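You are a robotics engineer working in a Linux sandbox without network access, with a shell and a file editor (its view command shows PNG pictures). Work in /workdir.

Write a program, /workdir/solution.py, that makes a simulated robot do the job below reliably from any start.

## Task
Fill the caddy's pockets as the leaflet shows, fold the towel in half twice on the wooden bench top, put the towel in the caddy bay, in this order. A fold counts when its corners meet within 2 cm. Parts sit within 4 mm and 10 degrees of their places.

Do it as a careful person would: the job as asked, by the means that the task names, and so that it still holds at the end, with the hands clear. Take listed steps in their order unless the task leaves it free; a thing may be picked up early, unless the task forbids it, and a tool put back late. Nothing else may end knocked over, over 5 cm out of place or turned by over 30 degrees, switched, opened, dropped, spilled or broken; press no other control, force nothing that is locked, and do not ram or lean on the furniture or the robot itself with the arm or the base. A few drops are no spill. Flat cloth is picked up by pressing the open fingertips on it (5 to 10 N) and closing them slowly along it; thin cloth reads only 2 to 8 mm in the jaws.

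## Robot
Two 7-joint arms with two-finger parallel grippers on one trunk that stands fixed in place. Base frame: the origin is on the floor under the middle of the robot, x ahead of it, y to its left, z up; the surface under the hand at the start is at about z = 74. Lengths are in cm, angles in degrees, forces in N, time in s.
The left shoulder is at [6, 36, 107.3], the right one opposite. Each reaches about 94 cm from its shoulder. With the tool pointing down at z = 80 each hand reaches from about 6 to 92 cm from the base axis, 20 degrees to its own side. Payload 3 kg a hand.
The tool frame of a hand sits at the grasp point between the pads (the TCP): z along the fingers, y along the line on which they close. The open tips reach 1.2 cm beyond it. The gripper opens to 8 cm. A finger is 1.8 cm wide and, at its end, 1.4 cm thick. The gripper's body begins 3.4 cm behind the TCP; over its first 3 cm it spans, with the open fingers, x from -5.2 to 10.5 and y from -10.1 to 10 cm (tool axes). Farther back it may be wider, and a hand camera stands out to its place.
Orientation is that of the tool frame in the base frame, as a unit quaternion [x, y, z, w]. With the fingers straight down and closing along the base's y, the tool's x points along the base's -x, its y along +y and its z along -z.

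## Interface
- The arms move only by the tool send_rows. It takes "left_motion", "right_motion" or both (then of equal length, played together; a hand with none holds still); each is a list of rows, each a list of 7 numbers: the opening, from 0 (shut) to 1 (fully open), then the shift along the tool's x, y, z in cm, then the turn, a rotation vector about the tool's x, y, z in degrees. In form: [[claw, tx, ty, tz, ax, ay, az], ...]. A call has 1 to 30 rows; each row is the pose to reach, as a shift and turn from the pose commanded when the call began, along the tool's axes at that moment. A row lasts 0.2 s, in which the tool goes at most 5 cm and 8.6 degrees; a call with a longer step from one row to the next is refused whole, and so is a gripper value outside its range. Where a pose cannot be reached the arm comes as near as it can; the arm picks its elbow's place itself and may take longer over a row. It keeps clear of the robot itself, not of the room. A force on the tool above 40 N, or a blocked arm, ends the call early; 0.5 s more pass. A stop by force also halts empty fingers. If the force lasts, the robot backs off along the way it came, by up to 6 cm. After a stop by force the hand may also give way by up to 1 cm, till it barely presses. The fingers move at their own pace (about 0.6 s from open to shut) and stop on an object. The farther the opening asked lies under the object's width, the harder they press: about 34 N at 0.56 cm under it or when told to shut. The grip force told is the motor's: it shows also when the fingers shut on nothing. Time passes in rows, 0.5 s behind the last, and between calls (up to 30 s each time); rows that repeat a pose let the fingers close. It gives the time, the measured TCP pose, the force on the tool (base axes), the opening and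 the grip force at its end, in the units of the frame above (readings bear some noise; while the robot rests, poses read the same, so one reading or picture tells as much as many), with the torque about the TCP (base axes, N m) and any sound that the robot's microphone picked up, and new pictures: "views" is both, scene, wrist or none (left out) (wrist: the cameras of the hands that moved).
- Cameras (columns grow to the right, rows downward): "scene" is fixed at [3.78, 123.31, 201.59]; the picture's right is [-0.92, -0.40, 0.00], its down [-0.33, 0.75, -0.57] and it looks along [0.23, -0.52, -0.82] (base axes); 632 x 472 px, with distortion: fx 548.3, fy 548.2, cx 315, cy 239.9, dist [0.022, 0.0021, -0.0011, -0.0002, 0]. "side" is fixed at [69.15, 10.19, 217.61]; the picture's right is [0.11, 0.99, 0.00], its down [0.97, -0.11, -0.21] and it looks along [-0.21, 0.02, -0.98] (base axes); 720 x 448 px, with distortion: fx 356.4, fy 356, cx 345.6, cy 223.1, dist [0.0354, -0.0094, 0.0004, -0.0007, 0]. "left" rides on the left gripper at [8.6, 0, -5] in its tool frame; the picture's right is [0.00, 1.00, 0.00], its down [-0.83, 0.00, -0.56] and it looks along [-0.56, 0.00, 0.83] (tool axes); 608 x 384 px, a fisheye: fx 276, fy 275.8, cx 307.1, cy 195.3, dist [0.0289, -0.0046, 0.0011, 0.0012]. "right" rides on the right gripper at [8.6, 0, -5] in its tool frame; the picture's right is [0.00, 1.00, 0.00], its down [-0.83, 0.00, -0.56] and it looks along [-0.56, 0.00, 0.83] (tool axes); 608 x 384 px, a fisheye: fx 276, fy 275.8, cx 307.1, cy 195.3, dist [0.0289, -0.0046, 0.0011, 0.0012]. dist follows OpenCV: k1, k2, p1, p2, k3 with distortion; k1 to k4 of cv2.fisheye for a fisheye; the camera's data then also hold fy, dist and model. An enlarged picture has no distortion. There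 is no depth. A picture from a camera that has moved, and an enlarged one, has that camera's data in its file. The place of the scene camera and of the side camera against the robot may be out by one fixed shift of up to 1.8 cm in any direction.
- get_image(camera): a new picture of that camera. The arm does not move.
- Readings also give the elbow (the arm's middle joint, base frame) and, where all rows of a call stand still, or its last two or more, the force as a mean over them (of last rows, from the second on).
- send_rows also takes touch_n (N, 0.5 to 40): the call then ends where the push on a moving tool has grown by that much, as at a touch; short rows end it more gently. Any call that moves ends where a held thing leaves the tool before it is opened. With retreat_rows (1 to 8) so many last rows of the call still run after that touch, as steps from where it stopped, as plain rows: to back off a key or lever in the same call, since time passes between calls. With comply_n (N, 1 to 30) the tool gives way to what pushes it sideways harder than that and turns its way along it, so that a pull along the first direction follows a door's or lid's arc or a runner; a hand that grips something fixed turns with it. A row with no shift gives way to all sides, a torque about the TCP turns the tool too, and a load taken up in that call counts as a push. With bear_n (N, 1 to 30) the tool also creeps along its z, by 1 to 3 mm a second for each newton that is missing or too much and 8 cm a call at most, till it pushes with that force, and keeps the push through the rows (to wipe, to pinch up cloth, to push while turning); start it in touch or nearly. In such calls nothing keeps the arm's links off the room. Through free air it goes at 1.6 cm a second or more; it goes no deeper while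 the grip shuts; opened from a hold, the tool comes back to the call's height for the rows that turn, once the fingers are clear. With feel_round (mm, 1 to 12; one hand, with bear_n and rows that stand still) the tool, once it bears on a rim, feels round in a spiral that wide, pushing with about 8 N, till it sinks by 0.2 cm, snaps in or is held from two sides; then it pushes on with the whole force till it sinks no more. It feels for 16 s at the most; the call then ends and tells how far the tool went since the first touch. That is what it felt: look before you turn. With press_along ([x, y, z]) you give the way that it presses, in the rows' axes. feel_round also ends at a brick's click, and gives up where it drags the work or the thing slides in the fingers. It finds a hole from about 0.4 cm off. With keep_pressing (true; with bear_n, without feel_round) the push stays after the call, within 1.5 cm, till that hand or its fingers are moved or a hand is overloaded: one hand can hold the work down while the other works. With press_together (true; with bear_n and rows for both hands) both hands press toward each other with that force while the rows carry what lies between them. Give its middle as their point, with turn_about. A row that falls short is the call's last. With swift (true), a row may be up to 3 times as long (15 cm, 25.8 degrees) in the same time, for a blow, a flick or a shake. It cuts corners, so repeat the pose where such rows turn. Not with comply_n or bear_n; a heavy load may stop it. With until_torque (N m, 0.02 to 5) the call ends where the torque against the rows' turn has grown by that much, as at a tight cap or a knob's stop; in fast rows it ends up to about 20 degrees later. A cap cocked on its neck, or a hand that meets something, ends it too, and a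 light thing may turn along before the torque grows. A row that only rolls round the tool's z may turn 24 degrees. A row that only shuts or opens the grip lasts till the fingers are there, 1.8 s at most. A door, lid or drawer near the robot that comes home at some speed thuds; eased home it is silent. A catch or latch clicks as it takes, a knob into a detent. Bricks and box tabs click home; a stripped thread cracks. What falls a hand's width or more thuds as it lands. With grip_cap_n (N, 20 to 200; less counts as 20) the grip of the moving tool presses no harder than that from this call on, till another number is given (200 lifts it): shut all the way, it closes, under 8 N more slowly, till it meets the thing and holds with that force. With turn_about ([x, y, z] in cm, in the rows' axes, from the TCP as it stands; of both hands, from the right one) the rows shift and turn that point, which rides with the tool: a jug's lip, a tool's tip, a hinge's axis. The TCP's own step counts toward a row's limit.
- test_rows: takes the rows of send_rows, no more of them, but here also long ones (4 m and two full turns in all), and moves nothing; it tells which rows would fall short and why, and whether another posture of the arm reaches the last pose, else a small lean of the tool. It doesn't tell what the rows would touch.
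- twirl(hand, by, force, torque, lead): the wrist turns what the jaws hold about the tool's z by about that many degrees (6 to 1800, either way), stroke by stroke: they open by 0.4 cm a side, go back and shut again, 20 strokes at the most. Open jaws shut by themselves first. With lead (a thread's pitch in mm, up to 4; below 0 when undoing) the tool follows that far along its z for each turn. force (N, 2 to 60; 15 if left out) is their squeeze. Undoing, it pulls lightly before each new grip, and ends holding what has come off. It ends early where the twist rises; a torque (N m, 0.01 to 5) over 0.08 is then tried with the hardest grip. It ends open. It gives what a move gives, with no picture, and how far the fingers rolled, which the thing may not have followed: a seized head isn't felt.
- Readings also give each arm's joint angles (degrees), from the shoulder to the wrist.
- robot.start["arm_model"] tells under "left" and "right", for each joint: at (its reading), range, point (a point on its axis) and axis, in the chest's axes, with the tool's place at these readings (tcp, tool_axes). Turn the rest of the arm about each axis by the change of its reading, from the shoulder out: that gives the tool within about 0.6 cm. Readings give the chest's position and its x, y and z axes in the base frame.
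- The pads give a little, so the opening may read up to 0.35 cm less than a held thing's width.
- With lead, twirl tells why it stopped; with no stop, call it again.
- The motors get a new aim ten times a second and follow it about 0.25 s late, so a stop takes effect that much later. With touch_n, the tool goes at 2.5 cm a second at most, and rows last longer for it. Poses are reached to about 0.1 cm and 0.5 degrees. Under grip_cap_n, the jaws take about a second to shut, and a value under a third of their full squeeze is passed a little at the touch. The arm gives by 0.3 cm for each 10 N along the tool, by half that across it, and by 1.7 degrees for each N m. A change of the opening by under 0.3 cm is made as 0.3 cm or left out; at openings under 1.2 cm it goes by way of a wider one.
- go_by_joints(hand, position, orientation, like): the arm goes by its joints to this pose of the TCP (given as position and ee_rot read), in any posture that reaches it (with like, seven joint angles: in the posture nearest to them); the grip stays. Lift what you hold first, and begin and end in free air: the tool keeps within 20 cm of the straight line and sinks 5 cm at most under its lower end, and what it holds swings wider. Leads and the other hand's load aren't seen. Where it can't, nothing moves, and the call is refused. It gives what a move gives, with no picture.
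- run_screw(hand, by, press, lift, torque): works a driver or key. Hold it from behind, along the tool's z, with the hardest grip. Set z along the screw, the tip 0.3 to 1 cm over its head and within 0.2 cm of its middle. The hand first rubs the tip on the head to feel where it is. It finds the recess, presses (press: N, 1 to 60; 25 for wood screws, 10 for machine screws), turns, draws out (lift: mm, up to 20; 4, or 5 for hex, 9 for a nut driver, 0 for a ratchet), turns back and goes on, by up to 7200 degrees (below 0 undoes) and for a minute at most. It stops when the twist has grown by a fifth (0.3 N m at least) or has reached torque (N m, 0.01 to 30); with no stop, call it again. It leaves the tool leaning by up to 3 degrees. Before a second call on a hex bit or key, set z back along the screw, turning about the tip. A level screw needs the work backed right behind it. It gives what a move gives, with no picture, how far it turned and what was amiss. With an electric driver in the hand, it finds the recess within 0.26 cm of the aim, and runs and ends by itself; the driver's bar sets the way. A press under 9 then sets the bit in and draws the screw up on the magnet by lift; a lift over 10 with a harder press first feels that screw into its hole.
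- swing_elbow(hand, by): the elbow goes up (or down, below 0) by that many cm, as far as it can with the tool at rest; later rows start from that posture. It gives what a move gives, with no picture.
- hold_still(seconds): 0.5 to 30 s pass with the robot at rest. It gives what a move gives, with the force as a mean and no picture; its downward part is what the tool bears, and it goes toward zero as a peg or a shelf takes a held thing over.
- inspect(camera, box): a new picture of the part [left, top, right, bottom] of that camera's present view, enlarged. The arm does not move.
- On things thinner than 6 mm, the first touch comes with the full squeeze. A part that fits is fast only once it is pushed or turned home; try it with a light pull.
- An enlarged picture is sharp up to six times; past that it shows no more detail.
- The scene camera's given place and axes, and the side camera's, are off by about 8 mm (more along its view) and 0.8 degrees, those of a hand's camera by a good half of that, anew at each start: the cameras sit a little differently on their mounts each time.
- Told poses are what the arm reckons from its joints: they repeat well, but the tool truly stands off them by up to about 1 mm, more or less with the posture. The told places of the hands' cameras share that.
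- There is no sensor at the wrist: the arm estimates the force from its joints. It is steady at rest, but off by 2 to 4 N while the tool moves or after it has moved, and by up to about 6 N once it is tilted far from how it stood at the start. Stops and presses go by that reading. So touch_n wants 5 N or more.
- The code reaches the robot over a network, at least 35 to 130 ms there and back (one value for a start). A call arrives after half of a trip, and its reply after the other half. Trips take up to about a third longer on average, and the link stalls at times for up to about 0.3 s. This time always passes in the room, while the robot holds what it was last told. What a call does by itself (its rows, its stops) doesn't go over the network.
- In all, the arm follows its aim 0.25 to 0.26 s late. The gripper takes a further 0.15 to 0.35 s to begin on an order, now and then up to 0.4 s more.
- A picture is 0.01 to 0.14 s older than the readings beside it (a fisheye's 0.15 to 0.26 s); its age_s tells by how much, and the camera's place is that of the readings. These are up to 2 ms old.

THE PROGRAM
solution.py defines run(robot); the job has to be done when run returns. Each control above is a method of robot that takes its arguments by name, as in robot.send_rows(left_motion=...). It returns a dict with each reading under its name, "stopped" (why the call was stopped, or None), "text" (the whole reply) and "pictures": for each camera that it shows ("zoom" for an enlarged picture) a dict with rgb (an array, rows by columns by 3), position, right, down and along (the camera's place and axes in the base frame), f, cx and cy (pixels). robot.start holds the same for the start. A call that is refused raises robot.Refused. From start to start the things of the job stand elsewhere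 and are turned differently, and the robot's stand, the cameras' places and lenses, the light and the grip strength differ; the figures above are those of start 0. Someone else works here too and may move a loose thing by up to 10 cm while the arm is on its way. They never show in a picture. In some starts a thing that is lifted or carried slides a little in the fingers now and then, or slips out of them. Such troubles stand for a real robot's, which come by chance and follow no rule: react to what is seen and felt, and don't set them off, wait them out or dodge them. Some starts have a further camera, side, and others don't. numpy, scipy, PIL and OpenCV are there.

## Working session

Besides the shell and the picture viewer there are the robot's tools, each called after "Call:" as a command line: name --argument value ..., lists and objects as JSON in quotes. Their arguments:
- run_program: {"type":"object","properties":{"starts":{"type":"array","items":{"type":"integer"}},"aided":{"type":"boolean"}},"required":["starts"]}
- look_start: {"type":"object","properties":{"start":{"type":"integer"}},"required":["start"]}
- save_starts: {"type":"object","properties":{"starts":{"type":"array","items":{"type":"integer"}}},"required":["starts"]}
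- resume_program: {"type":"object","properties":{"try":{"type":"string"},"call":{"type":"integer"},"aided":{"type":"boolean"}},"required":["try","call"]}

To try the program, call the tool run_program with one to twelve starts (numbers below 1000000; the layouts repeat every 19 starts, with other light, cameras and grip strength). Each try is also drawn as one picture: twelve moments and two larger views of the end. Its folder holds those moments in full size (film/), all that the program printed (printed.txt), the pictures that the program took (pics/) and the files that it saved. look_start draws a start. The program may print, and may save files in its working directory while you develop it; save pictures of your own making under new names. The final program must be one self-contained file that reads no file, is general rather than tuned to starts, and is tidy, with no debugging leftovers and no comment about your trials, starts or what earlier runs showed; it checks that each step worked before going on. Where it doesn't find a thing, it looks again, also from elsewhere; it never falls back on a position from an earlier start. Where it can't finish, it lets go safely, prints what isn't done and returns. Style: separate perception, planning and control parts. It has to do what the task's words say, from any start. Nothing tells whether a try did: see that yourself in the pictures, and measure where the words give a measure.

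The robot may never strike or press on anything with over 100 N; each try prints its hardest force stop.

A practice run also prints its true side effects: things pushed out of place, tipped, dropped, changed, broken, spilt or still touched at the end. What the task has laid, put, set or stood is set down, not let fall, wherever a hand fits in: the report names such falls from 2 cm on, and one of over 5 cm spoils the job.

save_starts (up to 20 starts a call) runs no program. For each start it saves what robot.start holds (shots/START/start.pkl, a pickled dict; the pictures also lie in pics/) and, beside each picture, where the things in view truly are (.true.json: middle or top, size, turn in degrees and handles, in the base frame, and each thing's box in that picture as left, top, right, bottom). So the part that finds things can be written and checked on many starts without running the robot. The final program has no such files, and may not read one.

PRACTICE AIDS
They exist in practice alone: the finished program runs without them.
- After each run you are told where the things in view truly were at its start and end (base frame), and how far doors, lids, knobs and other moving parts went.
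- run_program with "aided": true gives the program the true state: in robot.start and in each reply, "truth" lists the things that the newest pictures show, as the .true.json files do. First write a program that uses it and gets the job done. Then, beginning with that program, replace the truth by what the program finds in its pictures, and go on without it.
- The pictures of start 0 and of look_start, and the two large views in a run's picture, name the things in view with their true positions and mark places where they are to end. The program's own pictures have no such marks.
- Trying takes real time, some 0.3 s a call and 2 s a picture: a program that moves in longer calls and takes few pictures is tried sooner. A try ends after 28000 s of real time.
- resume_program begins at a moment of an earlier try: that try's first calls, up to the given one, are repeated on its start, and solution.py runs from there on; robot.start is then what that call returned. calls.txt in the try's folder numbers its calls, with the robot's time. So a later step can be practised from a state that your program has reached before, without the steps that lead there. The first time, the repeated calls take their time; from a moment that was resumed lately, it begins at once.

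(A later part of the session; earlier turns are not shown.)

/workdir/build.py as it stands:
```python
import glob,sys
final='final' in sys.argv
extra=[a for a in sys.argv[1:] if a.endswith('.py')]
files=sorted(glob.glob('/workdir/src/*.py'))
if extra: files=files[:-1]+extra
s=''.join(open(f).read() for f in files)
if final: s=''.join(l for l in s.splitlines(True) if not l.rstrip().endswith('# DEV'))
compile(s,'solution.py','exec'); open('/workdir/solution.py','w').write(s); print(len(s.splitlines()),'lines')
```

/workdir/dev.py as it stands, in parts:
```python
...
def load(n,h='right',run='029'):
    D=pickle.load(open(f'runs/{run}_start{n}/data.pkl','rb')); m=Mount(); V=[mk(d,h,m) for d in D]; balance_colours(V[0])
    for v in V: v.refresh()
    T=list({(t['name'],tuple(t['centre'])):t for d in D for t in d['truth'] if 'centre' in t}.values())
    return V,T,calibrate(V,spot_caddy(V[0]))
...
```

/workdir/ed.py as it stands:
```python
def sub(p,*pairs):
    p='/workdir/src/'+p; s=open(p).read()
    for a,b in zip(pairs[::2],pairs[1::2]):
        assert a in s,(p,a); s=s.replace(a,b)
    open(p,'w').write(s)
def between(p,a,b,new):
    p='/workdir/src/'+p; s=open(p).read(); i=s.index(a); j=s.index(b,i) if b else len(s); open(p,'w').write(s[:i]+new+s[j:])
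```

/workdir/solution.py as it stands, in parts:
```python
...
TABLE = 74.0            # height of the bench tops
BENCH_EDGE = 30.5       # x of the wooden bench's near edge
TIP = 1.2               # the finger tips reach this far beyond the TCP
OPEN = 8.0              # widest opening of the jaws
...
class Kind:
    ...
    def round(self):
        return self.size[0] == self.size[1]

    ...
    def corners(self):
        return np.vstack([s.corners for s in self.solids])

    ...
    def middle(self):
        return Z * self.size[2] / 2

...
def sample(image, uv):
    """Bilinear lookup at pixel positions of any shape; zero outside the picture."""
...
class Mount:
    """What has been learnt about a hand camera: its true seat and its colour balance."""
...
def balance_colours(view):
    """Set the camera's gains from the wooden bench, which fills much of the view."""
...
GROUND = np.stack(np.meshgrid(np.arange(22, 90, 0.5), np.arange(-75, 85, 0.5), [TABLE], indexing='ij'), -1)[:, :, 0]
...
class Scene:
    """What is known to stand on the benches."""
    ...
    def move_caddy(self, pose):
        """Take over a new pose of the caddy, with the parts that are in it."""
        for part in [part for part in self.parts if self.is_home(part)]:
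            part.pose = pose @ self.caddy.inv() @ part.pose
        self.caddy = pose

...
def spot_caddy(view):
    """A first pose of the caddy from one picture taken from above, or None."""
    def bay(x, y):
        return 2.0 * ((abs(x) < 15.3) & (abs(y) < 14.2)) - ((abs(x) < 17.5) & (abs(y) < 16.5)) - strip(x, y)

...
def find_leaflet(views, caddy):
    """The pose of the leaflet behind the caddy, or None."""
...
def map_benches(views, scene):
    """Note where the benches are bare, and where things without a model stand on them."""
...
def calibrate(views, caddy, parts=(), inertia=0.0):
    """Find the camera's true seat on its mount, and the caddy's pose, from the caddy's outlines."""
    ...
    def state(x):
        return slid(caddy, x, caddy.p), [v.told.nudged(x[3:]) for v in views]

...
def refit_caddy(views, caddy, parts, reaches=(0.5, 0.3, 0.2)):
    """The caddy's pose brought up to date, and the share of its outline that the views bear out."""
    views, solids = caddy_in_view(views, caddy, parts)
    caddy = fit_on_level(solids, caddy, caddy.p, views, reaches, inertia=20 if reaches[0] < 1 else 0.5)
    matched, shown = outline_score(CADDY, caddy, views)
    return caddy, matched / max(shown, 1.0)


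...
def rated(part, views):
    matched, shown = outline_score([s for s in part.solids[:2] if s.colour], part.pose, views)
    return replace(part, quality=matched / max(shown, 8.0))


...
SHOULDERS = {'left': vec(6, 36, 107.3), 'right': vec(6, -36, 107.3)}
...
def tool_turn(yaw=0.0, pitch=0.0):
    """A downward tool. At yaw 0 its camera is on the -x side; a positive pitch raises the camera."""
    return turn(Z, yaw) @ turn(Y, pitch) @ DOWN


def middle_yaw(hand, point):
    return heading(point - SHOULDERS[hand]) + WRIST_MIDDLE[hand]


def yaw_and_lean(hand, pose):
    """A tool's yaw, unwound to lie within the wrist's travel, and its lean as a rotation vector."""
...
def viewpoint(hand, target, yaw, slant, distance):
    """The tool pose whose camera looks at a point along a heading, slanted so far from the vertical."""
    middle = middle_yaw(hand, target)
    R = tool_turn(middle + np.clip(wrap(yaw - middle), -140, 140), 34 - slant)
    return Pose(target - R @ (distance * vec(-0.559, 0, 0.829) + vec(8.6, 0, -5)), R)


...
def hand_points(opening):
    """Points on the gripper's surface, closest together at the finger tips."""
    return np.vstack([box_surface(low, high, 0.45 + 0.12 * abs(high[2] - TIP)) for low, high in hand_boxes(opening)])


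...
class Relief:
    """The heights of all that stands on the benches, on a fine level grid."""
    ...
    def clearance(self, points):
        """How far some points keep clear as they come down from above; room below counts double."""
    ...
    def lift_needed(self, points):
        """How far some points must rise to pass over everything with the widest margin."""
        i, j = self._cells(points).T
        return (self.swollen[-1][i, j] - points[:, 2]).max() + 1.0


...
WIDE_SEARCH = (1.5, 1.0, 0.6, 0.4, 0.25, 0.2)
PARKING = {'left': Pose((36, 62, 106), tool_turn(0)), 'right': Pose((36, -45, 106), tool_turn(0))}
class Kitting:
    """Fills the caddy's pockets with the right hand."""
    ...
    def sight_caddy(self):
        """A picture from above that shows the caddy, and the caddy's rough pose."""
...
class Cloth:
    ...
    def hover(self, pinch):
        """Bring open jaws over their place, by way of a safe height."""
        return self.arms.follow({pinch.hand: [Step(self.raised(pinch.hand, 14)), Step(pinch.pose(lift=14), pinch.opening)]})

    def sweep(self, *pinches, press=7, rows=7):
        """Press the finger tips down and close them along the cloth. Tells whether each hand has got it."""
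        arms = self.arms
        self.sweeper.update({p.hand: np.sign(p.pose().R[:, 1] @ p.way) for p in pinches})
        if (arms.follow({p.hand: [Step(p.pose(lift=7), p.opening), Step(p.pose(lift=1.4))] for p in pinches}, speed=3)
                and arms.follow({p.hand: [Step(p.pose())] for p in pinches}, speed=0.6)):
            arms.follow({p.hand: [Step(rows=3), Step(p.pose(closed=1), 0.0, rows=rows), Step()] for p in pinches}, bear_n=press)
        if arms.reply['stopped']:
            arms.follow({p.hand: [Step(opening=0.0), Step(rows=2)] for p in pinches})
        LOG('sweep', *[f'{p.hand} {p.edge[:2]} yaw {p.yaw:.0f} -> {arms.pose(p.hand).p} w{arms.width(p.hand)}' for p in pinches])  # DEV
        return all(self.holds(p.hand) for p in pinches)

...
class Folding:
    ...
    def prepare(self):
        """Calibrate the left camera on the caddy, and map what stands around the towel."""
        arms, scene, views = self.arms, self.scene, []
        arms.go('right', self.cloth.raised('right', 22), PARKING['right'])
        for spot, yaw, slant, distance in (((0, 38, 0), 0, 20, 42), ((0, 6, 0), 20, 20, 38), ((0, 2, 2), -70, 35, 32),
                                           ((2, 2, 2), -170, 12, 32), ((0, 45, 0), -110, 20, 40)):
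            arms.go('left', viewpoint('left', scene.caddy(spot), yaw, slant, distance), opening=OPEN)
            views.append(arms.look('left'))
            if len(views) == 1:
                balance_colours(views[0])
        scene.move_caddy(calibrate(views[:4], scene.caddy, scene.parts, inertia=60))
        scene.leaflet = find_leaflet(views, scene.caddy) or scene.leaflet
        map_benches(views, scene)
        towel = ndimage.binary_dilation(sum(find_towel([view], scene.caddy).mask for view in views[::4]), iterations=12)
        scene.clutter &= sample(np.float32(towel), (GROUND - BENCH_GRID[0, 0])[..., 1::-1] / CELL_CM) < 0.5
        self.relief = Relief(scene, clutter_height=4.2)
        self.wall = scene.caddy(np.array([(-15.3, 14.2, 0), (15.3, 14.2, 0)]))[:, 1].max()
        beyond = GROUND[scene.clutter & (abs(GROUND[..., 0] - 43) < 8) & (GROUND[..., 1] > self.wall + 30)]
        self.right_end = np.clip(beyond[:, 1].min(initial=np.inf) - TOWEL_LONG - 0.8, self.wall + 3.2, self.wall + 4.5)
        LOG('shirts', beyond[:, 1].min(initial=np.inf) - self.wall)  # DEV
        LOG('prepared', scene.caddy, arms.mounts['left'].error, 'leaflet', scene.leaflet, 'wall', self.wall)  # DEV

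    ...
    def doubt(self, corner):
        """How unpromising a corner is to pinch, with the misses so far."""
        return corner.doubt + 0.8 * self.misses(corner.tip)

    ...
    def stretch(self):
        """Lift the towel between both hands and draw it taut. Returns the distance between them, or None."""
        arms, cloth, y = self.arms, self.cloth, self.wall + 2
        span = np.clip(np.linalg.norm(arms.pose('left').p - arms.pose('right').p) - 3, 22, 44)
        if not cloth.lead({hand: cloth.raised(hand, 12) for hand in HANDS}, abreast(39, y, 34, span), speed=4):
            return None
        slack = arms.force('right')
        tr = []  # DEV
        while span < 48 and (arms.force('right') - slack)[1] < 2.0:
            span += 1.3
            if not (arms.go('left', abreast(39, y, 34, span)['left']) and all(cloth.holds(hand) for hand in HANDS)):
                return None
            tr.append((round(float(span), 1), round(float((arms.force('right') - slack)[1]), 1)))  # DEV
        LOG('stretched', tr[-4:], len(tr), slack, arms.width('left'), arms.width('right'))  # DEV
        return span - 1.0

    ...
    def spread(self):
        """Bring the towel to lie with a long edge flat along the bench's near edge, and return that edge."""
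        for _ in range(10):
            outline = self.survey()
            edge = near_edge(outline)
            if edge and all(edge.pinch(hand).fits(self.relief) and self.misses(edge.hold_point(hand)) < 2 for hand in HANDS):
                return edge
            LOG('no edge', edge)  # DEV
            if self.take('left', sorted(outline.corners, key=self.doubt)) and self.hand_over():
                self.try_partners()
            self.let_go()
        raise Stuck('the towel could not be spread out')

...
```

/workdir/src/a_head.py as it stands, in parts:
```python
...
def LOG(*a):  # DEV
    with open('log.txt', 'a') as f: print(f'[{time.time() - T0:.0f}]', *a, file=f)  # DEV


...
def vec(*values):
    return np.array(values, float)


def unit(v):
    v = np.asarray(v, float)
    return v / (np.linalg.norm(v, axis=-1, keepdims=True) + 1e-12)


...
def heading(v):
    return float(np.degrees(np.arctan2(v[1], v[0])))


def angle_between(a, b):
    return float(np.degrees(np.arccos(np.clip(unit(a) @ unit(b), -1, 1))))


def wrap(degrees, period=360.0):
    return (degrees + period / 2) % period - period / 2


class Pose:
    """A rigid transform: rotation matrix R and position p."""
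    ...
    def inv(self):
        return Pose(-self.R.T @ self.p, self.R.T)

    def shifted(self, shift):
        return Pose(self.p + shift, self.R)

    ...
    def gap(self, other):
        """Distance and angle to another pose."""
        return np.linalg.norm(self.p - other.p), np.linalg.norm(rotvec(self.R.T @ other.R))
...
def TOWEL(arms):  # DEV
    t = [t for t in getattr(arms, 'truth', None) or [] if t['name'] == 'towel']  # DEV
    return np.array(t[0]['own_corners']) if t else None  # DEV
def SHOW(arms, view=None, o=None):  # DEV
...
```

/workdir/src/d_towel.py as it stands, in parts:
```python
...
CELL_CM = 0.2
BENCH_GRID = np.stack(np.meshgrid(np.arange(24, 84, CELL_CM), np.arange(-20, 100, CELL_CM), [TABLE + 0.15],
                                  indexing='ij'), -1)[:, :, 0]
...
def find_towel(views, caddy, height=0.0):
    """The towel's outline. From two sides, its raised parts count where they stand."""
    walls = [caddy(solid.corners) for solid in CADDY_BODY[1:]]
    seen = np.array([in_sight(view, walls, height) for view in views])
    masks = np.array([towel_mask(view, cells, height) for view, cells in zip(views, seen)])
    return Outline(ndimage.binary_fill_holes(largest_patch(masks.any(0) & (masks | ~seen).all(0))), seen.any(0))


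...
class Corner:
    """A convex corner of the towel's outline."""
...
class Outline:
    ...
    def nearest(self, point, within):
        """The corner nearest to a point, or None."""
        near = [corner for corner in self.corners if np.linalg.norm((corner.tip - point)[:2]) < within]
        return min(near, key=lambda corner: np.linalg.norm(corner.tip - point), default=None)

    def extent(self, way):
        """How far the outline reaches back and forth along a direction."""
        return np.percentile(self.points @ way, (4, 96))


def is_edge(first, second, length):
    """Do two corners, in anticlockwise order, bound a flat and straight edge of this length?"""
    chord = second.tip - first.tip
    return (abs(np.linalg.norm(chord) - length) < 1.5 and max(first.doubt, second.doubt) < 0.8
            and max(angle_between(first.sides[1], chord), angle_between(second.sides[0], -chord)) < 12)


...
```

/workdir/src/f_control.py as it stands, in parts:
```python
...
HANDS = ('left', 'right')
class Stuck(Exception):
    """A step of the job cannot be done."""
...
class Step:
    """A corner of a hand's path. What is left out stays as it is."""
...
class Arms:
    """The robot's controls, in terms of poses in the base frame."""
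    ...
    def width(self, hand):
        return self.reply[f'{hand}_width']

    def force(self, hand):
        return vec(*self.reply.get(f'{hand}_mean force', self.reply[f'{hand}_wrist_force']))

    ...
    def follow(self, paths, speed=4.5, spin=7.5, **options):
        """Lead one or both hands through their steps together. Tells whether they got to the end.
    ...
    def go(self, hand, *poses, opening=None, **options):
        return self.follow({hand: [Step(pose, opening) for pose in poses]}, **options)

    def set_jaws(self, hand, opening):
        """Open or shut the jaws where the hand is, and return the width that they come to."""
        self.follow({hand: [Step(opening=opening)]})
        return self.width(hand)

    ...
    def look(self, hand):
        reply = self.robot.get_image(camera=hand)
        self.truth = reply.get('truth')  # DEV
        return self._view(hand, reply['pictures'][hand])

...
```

```bash
cd /workdir; cat > src/e_towel.py <<'E'


# ======================================================================================
# Planning: poses and pinches for the towel
# ======================================================================================

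TOWEL_LONG, TOWEL_SHORT = 39.2, 27.3
HOLD_YAW = {'left': -90.0, 'right': 90.0}       # jaws closing along x, cameras on the outer sides
WRIST_BACK, WRIST_ASIDE = 20.7, 8.8             # the wrist's middle, from the TCP
RIDGE = 4.8                                     # the opening from which a ridge is gathered


def at_height(point, height):
    return vec(*point[:2], TABLE + height)


def in_reach(hand, pose):
    x, y, z = pose.inv()(SHOULDERS[hand]) + WRIST_BACK * Z
    return 21.0 < np.hypot(np.hypot(x, y) - WRIST_ASIDE, z) < 71.0


def least_lean(hand, R, points, axis, most):
    """A tool's orientation, leaned about an axis by as little as brings some points within reach; or None."""
    turns = (turn(axis, angle) @ R for angle in sorted(range(-most, most + 1), key=abs))
    return next((R for R in turns if all(in_reach(hand, Pose(point, R)) for point in points)), None)


def cloth_pose(hand, point, yaw=None, pitch=0.0, roll=0.0):
    """A downward tool at a point. It leans, and then stays back, as far as the arm's reach demands."""
    upright = turn(Y, roll) @ tool_turn(HOLD_YAW[hand] if yaw is None else yaw, pitch)
    for near in point - np.arange(0, 20, 0.5)[:, None] * X:
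        R = least_lean(hand, upright, [near], np.cross(Z, near - SHOULDERS[hand]), 30)
        if R is not None:
            return Pose(near, R)
    return Pose(point, upright)


def abreast(x, y, height, span):
    """Poses of the hands side by side, the right one at y. Close together, they lean away from each other."""
    pitch = -np.clip(2 * (34 - span), 0, 25)
    return {hand: cloth_pose(hand, vec(x, y + span * (hand == 'left'), TABLE + height), pitch=pitch) for hand in HANDS}


def yaw_along(way, near):
    """The yaw, nearest to a given one, at which the jaws close along a direction."""
    return near + wrap(heading(way) - 90 - near, 180)


@dataclass(eq=False)
class Pinch:
    """One finger pins the cloth, the other sweeps its edge in from outside and presses it against the first."""
    hand: str
    edge: np.ndarray        # where the sweep meets the edge, at the height of what the cloth lies on
    way: np.ndarray         # from the pinning finger toward the sweeping one
    yaw: float
    depth: float = 4.8
    margin: float = 1.0
    step: float = 0.2       # the pinning finger stands this much higher than the other
    travel: float = 1.0     # the sweeping finger's share of the closing

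    @property
    def opening(self):
        return self.depth + self.margin

    def point(self, closed=0.0, lift=0.0):
        """Where the TCP is when the jaws have closed by this share."""
        return self.edge + self.way * ((0.5 + closed * (0.5 - self.travel)) * self.opening - self.depth) + (TIP + 0.1 + lift) * Z

    @functools.cached_property
    def turn(self):
        """The tool's orientation, or None where the arm doesn't get there with both fingers down."""
        R = tool_turn(self.yaw)
        R = least_lean(self.hand, R, [self.point(0), self.point(1), self.point(0, 5)], R[:, 1], 22)
        return None if R is None else turn(np.cross(Z, self.way), np.degrees(self.step / (self.opening + 1))) @ R

    def pose(self, closed=0.0, lift=0.0):
        return Pose(self.point(closed, lift), self.turn)

    def fits(self, relief):
        return (self.turn is not None and self.edge[0] > BENCH_EDGE + 1.5
                and relief.clearance(self.pose(lift=0.3)(hand_points(self.opening))) > 0.2)


def ridge_pinch(hand, point, way, yaw):
    """Both fingers stand on the cloth and close evenly, raising a ridge through a point."""
    return Pinch(hand, point, way, yaw_along(way, yaw), depth=RIDGE / 2, margin=RIDGE / 2, step=0.0, travel=0.5)


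def corner_pinch(hand, corner, relief, step=0.2):
    """The best pinch of a corner that keeps clear of all else, or None."""
    inside, pinches = corner.tip - 1.7 * corner.outward, []
    for yaw in middle_yaw(hand, corner.tip) + np.arange(-135, 136, 10):
        way = turn(Z, yaw) @ Y
        way = way * np.sign(way @ corner.outward)
        pinch = Pinch(hand, inside + way * (way @ (corner.tip - inside)), way, yaw, step=step)
        askew = angle_between(way, corner.outward)
        if askew < 50 and pinch.fits(relief):
            pinches.append((askew / 45 + angle_between(pinch.turn[:, 2], -Z) / 10 + abs(yaw - HOLD_YAW[hand]) / 120, pinch))
    return min(pinches, key=lambda rated: rated[0])[1] if pinches else None


@dataclass(eq=False)
class Edge:
    """The towel's long edge on the near side, by its two corners."""
    left: Corner
    right: Corner

    @property
    def along(self):
        return unit(self.left.tip - self.right.tip)

    @property
    def flat_depth(self):
        """How far from this edge the towel lies flat, as its sides tell."""
        return min(self.left.straight[0], self.right.straight[1])

    def midline_pinches(self, relief):
        """Pinches of both ends of the towel's long midline, or None."""
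        inward, pinches = np.cross(self.along, Z), []
        for hand, corner, way in (('left', self.left, -self.along), ('right', self.right, self.along)):
            choice = (ridge_pinch(hand, corner.tip + (TOWEL_SHORT / 2 - 0.45) * inward + inset * way, -inward, HOLD_YAW[hand])
                      for inset in (1.6, 2.4, 3.2))
            pinches.append(next((pinch for pinch in choice if pinch.fits(relief)), None))
        return pinches if all(pinches) else None


def near_edge(outline):
    """The towel's long edge, if it lies flat and faces the robot; else None."""
    for left, right in itertools.permutations(outline.corners, 2):
        if is_edge(left, right, TOWEL_LONG) and angle_between(left.tip - right.tip, Y) < 30:
            return Edge(left, right)
    return None
E
python - <<'E'
from ed import *
sub('d_towel.py','''def is_edge(first''','''class Sheet:
    """The rectangle that the folded towel fills; its first side is the one nearest to a given direction."""

    def __init__(self, outline, near):
        angle = cv2.minAreaRect(np.float32(outline.points[:, :2]))[2]
        self.along = turn(Z, heading(near) + wrap(angle - heading(near), 90)) @ X
        self.across = np.cross(self.along, Z)
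        axes = np.array([self.along, self.across])
        extents = np.array([outline.extent(way) for way in axes])
        self.middle, self.size = extents.mean(1) @ axes + outline.points[0, 2] * Z, np.ptp(extents, axis=1)
        self.notches = np.array([np.linalg.norm(outline.points - self.spot(*corner), axis=1).min()
                                 for corner in itertools.product((-1, 1), repeat=2)])

    def spot(self, along, across):
        """A point on the sheet; -1 and 1 stand for its edges."""
        return self.middle + (along * self.size[0] * self.along + across * self.size[1] * self.across) / 2

    def __repr__(self): return f'sheet {self.middle[:2]} h{heading(self.along):.0f} size {self.size} notch {self.notches}'  # DEV


def is_edge(first''')
E
cat > src/h_towel.py <<'E'


# ======================================================================================
# Control: looking at the towel and handling it
# ======================================================================================

class Cloth:
    """The hands' ways with the towel. Places along y are told from the caddy's left wall."""

    def __init__(self, arms, scene):
        self.arms, self.scene, self.sweeper = arms, scene, {}
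        self.relief = self.wall = None

    # ---- looking

    def view_from(self, target, yaw, slant, distance):
        self.arms.go('left', self.raised('left', 18), viewpoint('left', target, yaw, slant, distance), opening=OPEN)
        return self.arms.look('left')

    def prepare(self):
        """Calibrate the left camera on the caddy, and map what stands around the towel."""
        arms, scene, views = self.arms, self.scene, []
        arms.go('right', self.raised('right', 22), PARKING['right'])
        for spot, *angles in (((0, 38, 0), 0, 20, 42), ((0, 6, 0), 20, 20, 38), ((0, 2, 2), -70, 35, 32),
                              ((2, 2, 2), -170, 12, 32), ((0, 45, 0), -110, 20, 40)):
            views.append(self.view_from(scene.caddy(spot), *angles))
            if len(views) == 1:
                balance_colours(views[0])
        scene.move_caddy(calibrate(views[:4], scene.caddy, scene.parts, inertia=60))
        scene.leaflet = find_leaflet(views, scene.caddy) or scene.leaflet
        map_benches(views, scene)
        towel = ndimage.binary_dilation(sum(find_towel([view], scene.caddy).mask for view in views[::4]), iterations=12)
        scene.clutter &= sample(np.float32(towel), (GROUND - BENCH_GRID[0, 0])[..., 1::-1] / CELL_CM) < 0.5
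        self.note_caddy(scene.caddy)
        LOG('prepared', scene.caddy, arms.mounts['left'].error, 'leaflet', scene.leaflet, 'wall', self.wall)  # DEV

    def note_caddy(self, pose):
        self.scene.move_caddy(pose)
        self.relief = Relief(self.scene, clutter_height=4.2)
        self.wall = pose(np.array([(-15.3, 14.2, 0), (15.3, 14.2, 0)]))[:, 1].max()

    def check_caddy(self):
        """Look whether the caddy is still where it was."""
        view = self.view_from(self.scene.caddy((0, 2, 0)), 0, 20, 38)
        caddy, share = refit_caddy([view], self.scene.caddy, self.scene.parts)
        if share < 0.3:
            caddy, share = refit_caddy([view], spot_caddy(view) or caddy, self.scene.parts, WIDE_SEARCH)
        LOG('caddy', caddy.p - self.scene.caddy.p, round(share, 2))  # DEV
        if share >= 0.3:
            self.note_caddy(caddy)

    def see(self, hand, height=0.0):
        view = self.arms.look(hand)
        outline = find_towel([view], self.scene.caddy, height)
        SHOW(self.arms, view, outline)  # DEV
        return outline

    def survey(self, y=22, yaws=(0, -90), height=0.0):
        """The towel's outline as the left camera shows it from some sides."""
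        if self.arms.reply['time_s'] > getattr(self, 'cap', 1e9): raise Stuck('time cap')  # DEV
        views = [self.view_from(self.spot(47, y, 0), yaw, 18, 42) for yaw in yaws]
        outline = find_towel(views, self.scene.caddy, height)
        SHOW(self.arms, views[0], outline)  # DEV
        return outline

    # ---- handling

    def spot(self, x, y, height):
        return vec(x, self.wall + y, TABLE + height)

    def holds(self, *hands):
        return all(self.arms.openings[hand] == 0 and 0.06 < self.arms.width(hand) < 2.0 for hand in hands)

    def moved(self, hand, shift):
        """A hand's pose after a shift, as upright as may be."""
        pose = self.arms.pose(hand)
        return cloth_pose(hand, pose.p + shift, yaw_and_lean(hand, pose)[0])

    def raised(self, hand, height):
        pose = self.arms.pose(hand)
        return self.moved(hand, Z * (TABLE + height - pose.p[2])) if pose.p[2] < TABLE + height else pose

    def lead(self, *stations, **options):
        """Lead the hands through stations, each a pose per hand. Tells whether they got there and still hold the cloth."""
        hands = stations[0]
        return (self.arms.follow({hand: [Step(station[hand]) for station in stations] for hand in hands}, **options)
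                and self.holds(*hands))

    def carry(self, hand, *poses, **options):
        return self.lead(*[{hand: pose} for pose in poses], **options)

    def hover(self, pinch):
        """Bring open jaws over their place, by way of a safe height."""
        above = cloth_pose(pinch.hand, pinch.point(lift=14), pinch.yaw)
        return self.arms.follow({pinch.hand: [Step(self.raised(pinch.hand, 14)), Step(above, pinch.opening)]})

    def sweep(self, *pinches, press=7):
        """Press the finger tips down and close them along the cloth. Tells whether each hand has got it."""
        arms = self.arms
        self.sweeper.update({p.hand: np.sign(p.turn[:, 1] @ p.way) for p in pinches})
        if not (arms.follow({p.hand: [Step(p.pose(lift=5), p.opening), Step(p.pose(lift=1.4))] for p in pinches}, speed=3)
                and arms.follow({p.hand: [Step(p.pose())] for p in pinches}, speed=0.6)):
            return False
        if not arms.follow({p.hand: [Step(rows=3), Step(p.pose(closed=1), 0.0, rows=10), Step()] for p in pinches}, bear_n=press):
            arms.follow({p.hand: [Step(opening=0.0), Step(rows=2)] for p in pinches})
        LOG('sweep', *[f'{p.hand} {p.edge[:2]} yaw {p.yaw:.0f} lean {angle_between(p.turn[:, 2], -Z):.0f} w{arms.width(p.hand)}' for p in pinches])  # DEV
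        return self.holds(*[p.hand for p in pinches])

    def release(self, *hands, toward=None):
        """Open the jaws with one finger standing still, and lift the hands off.

        The cloth falls flat toward the other finger: the one that swept it in, or that on a given side.
        """
        paths = {}
        for hand in hands:
            way = unit(self.arms.pose(hand).R[:, 1] * (1, 1, 0))
            way = way * (self.sweeper.get(hand, 1) if toward is None else np.sign(way @ toward))
            way = way * (self.arms.openings[hand] == 0)
            paths[hand] = [Step(self.moved(hand, 2.5 * way), 5.0, rows=4), Step(rows=2), Step(self.moved(hand, 3 * way + 9 * Z))]
        if not self.arms.follow(paths, speed=2.2):
            self.arms.follow({hand: [Step(opening=5.0), Step(self.raised(hand, 10))] for hand in hands}, speed=2.2)

    def withdraw(self, hand):
        """Take an empty hand out of the way; where it is hemmed in, by its joints."""
        aside = cloth_pose(hand, self.spot(40, 52 if hand == 'left' else -46, 28))
        if self.arms.go(hand, self.raised(hand, 16), aside):
            return
        inward = unit((SHOULDERS[hand] - self.arms.pose(hand).p) * (1, 1, 0))
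        self.arms.go(hand, self.arms.pose(hand).shifted(4 * inward + 6 * Z), self.moved(hand, 4 * inward + 16 * Z))
        if not (self.arms.go(hand, aside) or self.arms.go_by_joints(hand, aside)):
            raise Stuck(f'the {hand} arm is blocked')

    def put_down(self):
        """End with empty hands, the right one out of the way. What they still hold is trailed onto the bench."""
        arms = self.arms
        holder = next((hand for hand in HANDS if self.holds(hand)), None)
        if holder and arms.pose(holder).p[0] < BENCH_EDGE + 8:
            arms.follow({hand: [Step(self.moved(hand, 8 * X + 6 * Z))] for hand in HANDS if self.holds(hand)}, speed=3)
        other = 'left' if holder == 'right' else 'right'
        for hand in HANDS:
            if hand != holder and arms.openings[hand] == 0:
                self.release(hand)
        self.withdraw(other)
        if holder:
            LOG('put down', holder)  # DEV
            path = ((45, 10, 44), (50, 35, 4)) if holder == 'left' else ((44, 8, 40), (40, 8, 5))
            arms.go(holder, self.raised(holder, 14), *[cloth_pose(holder, self.spot(*point)) for point in path], speed=3)
            self.release(holder)
        if holder == 'right':
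            self.withdraw('right')


# ======================================================================================
# The job, second step: the towel is spread out
# ======================================================================================

class Spreading:
    """Hangs the towel from two corners and draws it onto the bench, until these share a long edge."""

    def __init__(self, cloth):
        self.cloth, self.arms, self.missed = cloth, cloth.arms, []

    def misses(self, corner):
        return sum(np.linalg.norm(corner.tip - spot) < 3 for spot in self.missed)

    def doubt(self, corner):
        """How unpromising a corner is to pinch, with the misses so far."""
        return corner.doubt + 0.8 * self.misses(corner)

    def take(self, hand, corners):
        """Pinch and lift the first of some corners that the hand can get at. Tells whether it holds."""
        cloth = self.cloth
        for corner in corners:
            step = 0.6 if self.misses(corner) % 2 else 0.2
            pinch = corner_pinch(hand, corner, cloth.relief, step)
            if pinch and cloth.hover(pinch):
                closer = cloth.see(hand).nearest(corner.tip, 2.5)
                pinch = closer and corner_pinch(hand, closer, cloth.relief, step) or pinch
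                if cloth.sweep(pinch) and cloth.carry(hand, cloth.raised(hand, 7), speed=2):
                    return True
                self.missed.append(corner.tip)
                cloth.release(hand)
                return False
        return False

    def take_top_layer(self, points):
        """Gather a ridge with the left hand at the first of some points that it can get at."""
        cloth = self.cloth
        pinches = (ridge_pinch('left', point, way, -45) for point in points for way in (X, Y))
        pinch = next((pinch for pinch in pinches if pinch.fits(cloth.relief)), None)
        if pinch and cloth.hover(pinch):
            if cloth.sweep(pinch, press=5) and cloth.carry('left', cloth.raised('left', 7), speed=2):
                return True
            cloth.release('left')
        return False

    def hand_over(self):
        """Trail the towel from the left hand, so that the right one can take a corner at its rear."""
        arms, cloth = self.arms, self.cloth
        way = turn(Z, 78) @ X
        lookout = cloth_pose('right', cloth.spot(38, -5, 24), pitch=-10)

        def along(distance, height):
            return cloth_pose('left', cloth.spot(38.5, 6, height) + distance * way, self.trail_yaw)

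        if not (cloth.carry('left', cloth.raised('left', 14), along(12, 44), along(-15, 49), speed=3.5)
                and arms.follow({'left': [Step(rows=3), Step(along(5, 29)), Step(along(25, 10))],
                                 'right': [Step(), Step(), Step(lookout, OPEN)]}, speed=2.5)):
            return False
        self.missed = []
        for distance in np.arange(27.5, 50, 2.5):
            outline = cloth.see('right')
            rear = outline.points[:, 1].min(initial=np.inf) - cloth.wall
            tips = [corner for corner in outline.corners if self.doubt(corner) < (2.5 if rear > 4 else 1.0)
                    and np.linalg.norm((corner.tip - arms.pose('left').p)[:2]) > 27]
            if self.take('right', sorted(tips, key=self.doubt)):
                return cloth.holds('left')
            if rear > 12 or not (arms.go('right', cloth.raised('right', 14), lookout)
                                 and cloth.carry('left', along(distance, 10), speed=1.5)):
                break
        return False

    def stretch(self):
        """Lift the towel between both hands and draw it taut. Returns the distance between them, or 0."""
        arms, cloth, y = self.arms, self.cloth, self.cloth.wall + 2
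        span = np.clip(np.linalg.norm(arms.pose('left').p - arms.pose('right').p) - 3, 23, 42)
        if not cloth.lead({hand: cloth.raised(hand, 12) for hand in HANDS}, abreast(39, y, 34, span), speed=4):
            return 0.0
        slack = arms.force('right')
        tr = []  # DEV
        while span < 47 and (arms.force('right') - slack)[1] < 2.5:
            span += 1.2
            if not (cloth.carry('left', abreast(39, y, 34, span)['left']) and cloth.holds('right')):
                return 0.0
            tr.append((round(float(span), 1), round(float((arms.force('right') - slack)[1]), 1)))  # DEV
        LOG('stretched', tr[-3:], len(tr), arms.width('left'), arms.width('right'))  # DEV
        return span - 1.0

    def lay(self):
        """Stretch the towel and draw it over the bench's near edge till it lies, with both hands low on its far side."""
        cloth, span = self.cloth, self.stretch()
        if span < 31:
            return False
        y = cloth.wall + max(22 - span / 2, 3.2)
        end = {hand: pose.shifted(Z * max(cloth.relief.lift_needed(pose(hand_points(0))) - 0.4, 0))
               for hand, pose in abreast(56.5, y, 2, span).items()}
        return (cloth.lead(abreast(38, y, 30, span), abreast(28.5, y, 27, span), abreast(28.5, y, 15, span), speed=3.5)
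                and cloth.lead(abreast(42, y, 6, span), end, speed=2.5))

    def change_corner(self):
        """The towel lies, held by the right hand: let the left one take the corner that is a long edge away."""
        held, left = (self.arms.pose(hand).p for hand in ('right', 'left'))
        self.cloth.release('left', toward=X)
        outline = self.cloth.survey(26, yaws=(-90,))

        def cost(corner):
            return corner.doubt + abs(np.linalg.norm((corner.tip - held)[:2]) - 35.5) / 4

        partners = [corner for corner in outline.corners if cost(corner) < 2.2 and np.linalg.norm(corner.tip - left) > 9]
        LOG('choice', [(corner, round(float(cost(corner)), 1)) for corner in partners])  # DEV
        return not near_edge(outline) and self.take('left', sorted(partners, key=cost))

    def lay_out(self):
        """Lay the towel out from both hands, a second time if they turn out to hold no long edge."""
        if not self.lay():
            return
        if not self.change_corner():
            self.cloth.release('right', toward=X)
        elif self.lay():
            self.cloth.release(*HANDS, toward=X)

    def run(self, loose=None):
        """Spread the towel out and return the pinches for its first fold. loose: where a folded one comes apart."""
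        cloth = self.cloth
        for _ in range(14):
            outline = cloth.survey()
            edge = None if loose is not None else near_edge(outline)
            pinches = edge and edge.flat_depth > 17 and edge.midline_pinches(cloth.relief)
            LOG('round', self.arms.reply['time_s'], edge and (edge.left, edge.right), bool(pinches))  # DEV
            if pinches:
                return pinches
            if edge and self.misses(edge.left) + self.misses(edge.right) == 0 and self.take('right', [edge.right]):
                held = self.take('left', [edge.left])
            elif loose is not None:
                held = self.take_top_layer(loose) and self.hand_over()
            else:
                held = ((self.take('left', sorted(outline.corners, key=self.doubt)) or self.take_top_layer(outline.inner_points()))
                        and self.hand_over())
            if held:
                self.lay_out()
            cloth.put_down()
            loose = None
        raise Stuck('the towel could not be spread out')


# ======================================================================================
# The job, last steps: the towel is folded twice and laid in the bay
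# ======================================================================================

class Folding:
    """Each fold is made by lifting the towel along the fold's line and drawing it over the bench's near edge."""

    def __init__(self, cloth):
        self.cloth, self.arms = cloth, cloth.arms

    def measure(self, y, near, height):
        outline = self.cloth.survey(y, height=height)
        sheet = Sheet(outline, near) if outline.area > 100 else None
        REL(self.arms, f'{sheet} area {outline.area:.0f}')  # DEV
        return sheet

    def fold_lengthwise(self, pinches):
        """Make the first fold with both hands. Tells whether the towel was laid down."""
        arms, cloth = self.arms, self.cloth
        if not (all(cloth.hover(pinch) for pinch in pinches) and cloth.sweep(*pinches)):
            cloth.release(*HANDS)
            return False
        span = np.linalg.norm(arms.pose('left').p - arms.pose('right').p)
        stations = [abreast(x, cloth.wall + 22 - span / 2, height, span)
                    for x, height in ((44, 18), (28, 18), (27.5, 7), (32, 3.5), (44, 3.2), (48, 2.2))]
        if not (cloth.lead({hand: cloth.raised(hand, 8) for hand in HANDS}, *stations[:2], speed=3)
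                and cloth.lead(*stations[2:], speed=2)):
            return False
        cloth.release(*HANDS, toward=X)
        return True

    def fold_across(self, strip):
        """Make the second fold with the left hand. Tells whether the towel was laid down.

        A first pinch on the crease raises both layers into a tent, whose faces the jaws then clamp nearer the middle.
        """
        arms, cloth = self.arms, self.cloth
        pinch = ridge_pinch('left', strip.spot(0, 1) - 0.1 * strip.across, -strip.along, 0)
        if not (pinch.fits(cloth.relief) and cloth.hover(pinch) and cloth.sweep(pinch)
                and cloth.carry('left', cloth.raised('left', 5.5), speed=1.0)):
            cloth.release('left')
            return False

        def astride(height):
            return cloth_pose('left', at_height(strip.middle + 2.3 * strip.across, height), pinch.yaw)

        arms.follow({'left': [Step(opening=OPEN, rows=5), Step()]})
        arms.go('left', cloth.raised('left', 7), astride(7), astride(TIP + 0.4), speed=1.2)
        arms.follow({'left': [Step(opening=0.0, rows=8), Step()]})
        LOG('clamped', arms.width('left'))  # DEV

        def over(x, height, yaw=-90, roll=0):
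            return cloth_pose('left', cloth.spot(x, 31, height), yaw, roll=roll)

        if not (cloth.holds('left')
                and cloth.carry('left', cloth.raised('left', 21), over(37, 21, -45), over(28, 21), speed=2, spin=5)
                and cloth.carry('left', over(28, 13), over(38, 5), over(47, 3.3, roll=22), over(52, 2.4, roll=22), speed=2)):
            return False
        cloth.release('left', toward=X)
        return True

    def stow(self, packet):
        """Lift the packet by its spine and draw it over the caddy's near wall into the bay."""
        arms, cloth, caddy = self.arms, self.cloth, self.cloth.scene.caddy
        pinch = Pinch('left', at_height(packet.spot(1, 0), 0.15), packet.along, yaw_along(packet.along, -90),
                      depth=6.2, margin=1.2, step=0.3)
        if not (pinch.fits(cloth.relief) and cloth.hover(pinch) and cloth.sweep(pinch)):
            cloth.release('left')
            return False

        def back(distance, height):
            return cloth_pose('left', at_height(pinch.point(1) - distance * packet.along, height), pinch.yaw)

        def over(x, height):
            return cloth_pose('left', caddy((x, 4, height)), heading(caddy.R[:, 0]) - 90)

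        if not (cloth.carry('left', back(1, 8), back(10, 24), speed=2) and cloth.carry('left', over(-19, 24), speed=2.5)
                and cloth.carry('left', over(-19, 16), over(-9, 8), over(1, 4.5), over(5.5, 3.0), speed=2)):
            return False
        cloth.release('left', toward=X)
        return True
E
python - <<'E'
from ed import *
sub('d_towel.py','''    def extent(self, way):''','''    def inner_points(self):
        """Points well inside the outline, the innermost first."""
        depth = ndimage.distance_transform_edt(self.mask)[::5, ::5].ravel() * CELL_CM
        return BENCH_GRID[::5, ::5].reshape(-1, 3)[np.argsort(-depth)[:(depth > 2).sum()]]

    def extent(self, way):''')
sub('f_control.py','''    def set_jaws(self''','''    def go_by_joints(self, hand, pose):
        """Go to a pose in whatever posture reaches it. Tells whether the hand got there."""
        try:
            self.reply = self.robot.go_by_joints(hand=hand, position=pose.p.tolist(),
                                                 orientation=Rotation.from_matrix(pose.R).as_quat().tolist())
        except self.robot.Refused:
            return False
        return self.pose(hand).gap(pose)[0] < 1.0

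    def set_jaws(self''')
open('/workdir/src/a_head.py','a').write('''def REL(arms, tag):  # DEV
    C = TOWEL(arms)  # DEV
    if C is None: return LOG('@', tag, 'unseen')  # DEV
    d = lambda i, j: round(float(np.linalg.norm(C[i] - C[j])), 1)  # DEV
    LOG('@', tag, f'| pairs {d(0, 1)} {d(2, 3)} max {max(d(i, j) for i in range(4) for j in range(i))}', C[0, :2].round(1).tolist(), (C - C[0] * (1, 1, 0) - (0, 0, 74)).round(1).tolist())  # DEV
''')
E
cat > r_t1.py <<'E'

def quick_scene(arms):
    k = Kitting(arms); arms.go('left', PARKING['left'])
    first, caddy = k.sight_caddy(); middle = caddy((0, -20, 2))
    views = [first] + [k.view_from(middle + offset, *angles) for offset, *angles in (((0, 0, 0), -60, 40, 32), ((0, -2, 0), 90, 48, 32), ((11, -1, 0), 130, 15, 27))]
    scene = Scene(calibrate(views, caddy)); scene.leaflet = find_leaflet(views, scene.caddy)
    f = Cloth(arms, scene); f.prepare(); arms.wall = f.wall
    pickle.dump((scene.caddy.p, scene.caddy.R, scene.leaflet and scene.leaflet.p, scene.bare, scene.clutter, f.wall, {h: (m.error, m.gain) for h, m in arms.mounts.items()}), open('state.pkl', 'wb'))
    return f
def restore(arms, run):
    p, R, leaf, bare, clutter, wall, mounts = pickle.load(open(f'/workdir/runs/{run}/state.pkl', 'rb'))
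    scene = Scene(Pose(p, R), leaflet=None if leaf is None else Pose(leaf), bare=bare, clutter=clutter)
    for h, (e, g) in mounts.items(): arms.mounts[h].error, arms.mounts[h].gain = e, g
    f = Cloth(arms, scene); f.note_caddy(scene.caddy); arms.wall = f.wall
    return f
def variant():
    n = int(open('/workdir/variant.txt').read()); open('/workdir/variant.txt', 'w').write(str(n + 1)); return n
E
cat > r_x.py <<'E'
def run(robot):
    arms = Arms(robot); cloth = quick_scene(arms); cloth.cap = 480
    s, f = Spreading(cloth), Folding(cloth)
    n = int(os.getcwd().split('start')[-1]) if 'start' in os.getcwd() else int(robot.start['left_position'][0] * 100)
    s.trail_yaw = (-70, -12)[n % 2]; LOG('trail yaw', s.trail_yaw, os.getcwd())
    try:
        for i in range(3):
            pinches = s.run(); LOG('SPREAD', arms.reply['time_s']); cloth.cap += 100
            ok = f.fold_lengthwise(pinches); cloth.put_down()
            if ok: break
        strip = f.measure(22, Y, 0.15)
        ok = f.fold_across(strip); cloth.put_down()
        packet = f.measure(30, X, 0.5)
        cloth.check_caddy()
        ok = ok and f.stow(packet); cloth.put_down()
        f.measure(-10, X, 1.1)
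    except Stuck as e: LOG('STUCK', e)
    except Exception: LOG(__import__('traceback').format_exc())
E
cat > mk.sh <<'E'
cat r_t1.py r_x.py > r_run.py; python build.py r_run.py; echo 0 > variant.txt
E
sh mk.sh; cat > t23.py <<'E'
import solution as S, numpy as np, time
from solution import *
class A: pass
arms=A(); arms.mounts={h:Mount() for h in HANDS}
for run in ('038_start0','038_start9','038_start14'):
    c=restore(arms,run); print(run,c.wall)
    t=time.time()
    for x,h in ((38,30),(28.5,27),(28.5,15),(42,6),(56.5,2),(48,2.2),(27.5,7)):
        P=abreast(x,c.wall+3.5,h,37); print(x,h,[(p.p,round(angle_between(p.R[:,2],-Z)),round(c.relief.lift_needed(p(hand_points(0))),1)) for p in P.values()])
    for x0 in (31.5,33.5,36):
        e=Edge(Corner(vec(x0,c.wall+41.6,74.15),np.array([X,-Y]),np.array([22,39])),Corner(vec(x0,c.wall+2.3,74.15),np.array([Y,X]),np.array([39,22])))
        P=e.midline_pinches(c.relief); print(x0,P and [(p.edge,round(angle_between(p.turn[:,2],-Z))) for p in P], [(p:=corner_pinch(h,k,c.relief)) and round(p.yaw) for h,k in zip(HANDS,(e.left,e.right))])
    for x in (34,38,42,46):
        print(x,[(dy,(p:=corner_pinch('right',Corner(vec(x,c.wall+dy,74.15),np.array([unit((-1,1,0)),unit((1,1,0))]),np.array([9,9])),c.relief)) and (round(p.yaw),round(angle_between(p.turn[:,2],-Z)))) for dy in (1,2,3,4,6,8,10,14)])
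    print(time.time()-t)
E
python t23.py
```

```text
2343 lines
038_start0 23.29104389768828
38 30 [(array([ 38.  ,  63.79, 104.  ]), 0, np.float64(-27.8)), (array([ 38.  ,  26.79, 104.  ]), 0, np.float64(-23.6))]
28.5 27 [(array([ 28.5 ,  63.79, 101.  ]), 0, np.float64(-24.8)), (array([ 28.5 ,  26.79, 101.  ]), 0, np.float64(-24.8))]
28.5 15 [(array([28.5 , 63.79, 89.  ]), 0, np.float64(-12.8)), (array([28.5 , 26.79, 89.  ]), 0, np.float64(-12.8))]
42 6 [(array([42.  , 63.79, 80.  ]), 0, np.float64(-3.8)), (array([42.  , 26.79, 80.  ]), 0, np.float64(0.4))]
56.5 2 [(array([56.5 , 63.79, 76.  ]), 0, np.float64(0.2)), (array([56.5 , 26.79, 76.  ]), 5, np.float64(0.3))]
48 2.2 [(array([48.  , 63.79, 76.2 ]), 0, np.float64(0.0)), (array([48.  , 26.79, 76.2 ]), 0, np.float64(0.0))]
27.5 7 [(array([27.5 , 63.79, 81.  ]), 0, np.float64(-4.8)), (array([27.5 , 26.79, 81.  ]), 0, np.float64(-4.8))]
31.5 None [19, 178]
33.5 None [-134, 96]
36 [(array([49.2 , 63.29, 74.15]), 0), (array([49.2 , 27.19, 74.15]), 0)] [-136, None]
34 [(1, None), (2, None), (3, (16, 2)), (4, (16, 2)), (6, None), (8, None), (10, None), (14, None)]
38 [(1, None), (2, None), (3, (153, 2)), (4, (163, 2)), (6, None), (8, None), (10, None), (14, None)]
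42 [(1, None), (2, None), (3, (30, 2)), (4, (160, 2)), (6, None), (8, None), (10, None), (14, None)]
46 [(1, None), (2, None), (3, (147, 2)), (4, (178, 2)), (6, (39, 3)), (8, (49, 6)), (10, (220, 14)), (14, None)]
0.6818156242370605
038_start9 33.26829162408633
38 30 [(array([ 38.  ,  73.77, 104.  ]), 0, np.float64(-27.8)), (array([ 38.  ,  36.77, 104.  ]), 5, np.float64(-27.7))]
28.5 27 [(array([ 28.5 ,  73.77, 101.  ]), 0, np.float64(-24.8)), (array([ 28.5 ,  36.77, 101.  ]), 0, np.float64(-24.8))]
28.5 15 [(array([28.5 , 73.77, 89.  ]), 0, np.float64(-12.8)), (array([28.5 , 36.77, 89.  ]), 0, np.float64(-12.8))]
42 6 [(array([42.  , 73.77, 80.  ]), 0, np.float64(-3.8)), (array([42.  , 36.77, 80.  ]), 6, np.float64(-3.7))]
56.5 2 [(array([56.5 , 73.77, 76.  ]), 0, np.float64(0.2)), (array([53.  , 36.77, 76.  ]), 30, np.float64(2.8))]
48 2.2 [(array([48.  , 73.77, 76.2 ]), 0, np.float64(0.0)), (array([48.  , 36.77, 76.2 ]), 17, np.float64(0.6))]
27.5 7 [(array([27.5 , 73.77, 81.  ]), 0, np.float64(-4.8)), (array([27.5 , 36.77, 81.  ]), 0, np.float64(-4.8))]
31.5 [(array([44.7 , 73.27, 74.15]), 0), (array([44.7 , 37.17, 74.15]), 15)] [17, None]
33.5 [(array([46.7 , 73.27, 74.15]), 0), (array([46.7 , 37.17, 74.15]), 19)] [-125, 99]
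36 None [-128, 87]
34 [(1, None), (2, None), (3, (49, 6)), (4, (49, 9)), (6, (50, 16)), (8, None), (10, None), (14, None)]
38 [(1, None), (2, None), (3, (46, 11)), (4, (46, 15)), (6, None), (8, None), (10, None), (14, None)]
42 [(1, None), (2, None), (3, (224, 18)), (4, None), (6, None), (8, None), (10, None), (14, None)]
46 [(1, None), (2, None), (3, None), (4, None), (6, None), (8, None), (10, None), (14, None)]
0.6123781204223633
038_start14 13.353603740100327
38 30 [(array([ 38.  ,  53.85, 104.  ]), 0, np.float64(-27.8)), (array([ 38.  ,  16.85, 104.  ]), 0, np.float64(-27.8))]
28.5 27 [(array([ 28.5 ,  53.85, 101.  ]), 0, np.float64(-24.8)), (array([ 28.5 ,  16.85, 101.  ]), 0, np.float64(-24.8))]
28.5 15 [(array([28.5 , 53.85, 89.  ]), 3, np.float64(-12.7)), (array([28.5 , 16.85, 89.  ]), 0, np.float64(-12.8))]
42 6 [(array([42.  , 53.85, 80.  ]), 0, np.float64(-3.8)), (array([42.  , 16.85, 80.  ]), 0, np.float64(-3.8))]
56.5 2 [(array([56.5 , 53.85, 76.  ]), 0, np.float64(0.2)), (array([56.5 , 16.85, 76.  ]), 0, np.float64(0.2))]
48 2.2 [(array([48.  , 53.85, 76.2 ]), 0, np.float64(0.0)), (array([48.  , 16.85, 76.2 ]), 0, np.float64(0.0))]
27.5 7 [(array([27.5 , 53.85, 81.  ]), 4, np.float64(-4.7)), (array([27.5 , 16.85, 81.  ]), 0, np.float64(-4.8))]
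31.5 [(array([44.7 , 53.35, 74.15]), 0), (array([44.7 , 17.25, 74.15]), 0)] [17, 164]
33.5 [(array([46.7 , 53.35, 74.15]), 0), (array([46.7 , 17.25, 74.15]), 0)] [-135, 132]
36 [(array([49.2 , 53.35, 74.15]), 0), (array([49.2 , 17.25, 74.15]), 0)] [-138, 130]
34 [(1, (171, 2)), (2, (171, 2)), (3, (172, 2)), (4, (2, 2)), (6, (3, 2)), (8, (4, 2)), (10, (5, 2)), (14, (176, 2))]
38 [(1, None), (2, None), (3, (149, 2)), (4, (179, 2)), (6, (180, 2)), (8, (1, 2)), (10, (2, 2)), (14, (3, 2))]
42 [(1, None), (2, None), (3, (145, 2)), (4, (176, 2)), (6, (177, 2)), (8, (178, 2)), (10, (179, 2)), (14, (0, 2))]
46 [(1, None), (2, None), (3, (33, 2)), (4, (3, 2)), (6, (4, 2)), (8, (175, 2)), (10, (176, 2)), (14, (8, 2))]
0.22622036933898926
```

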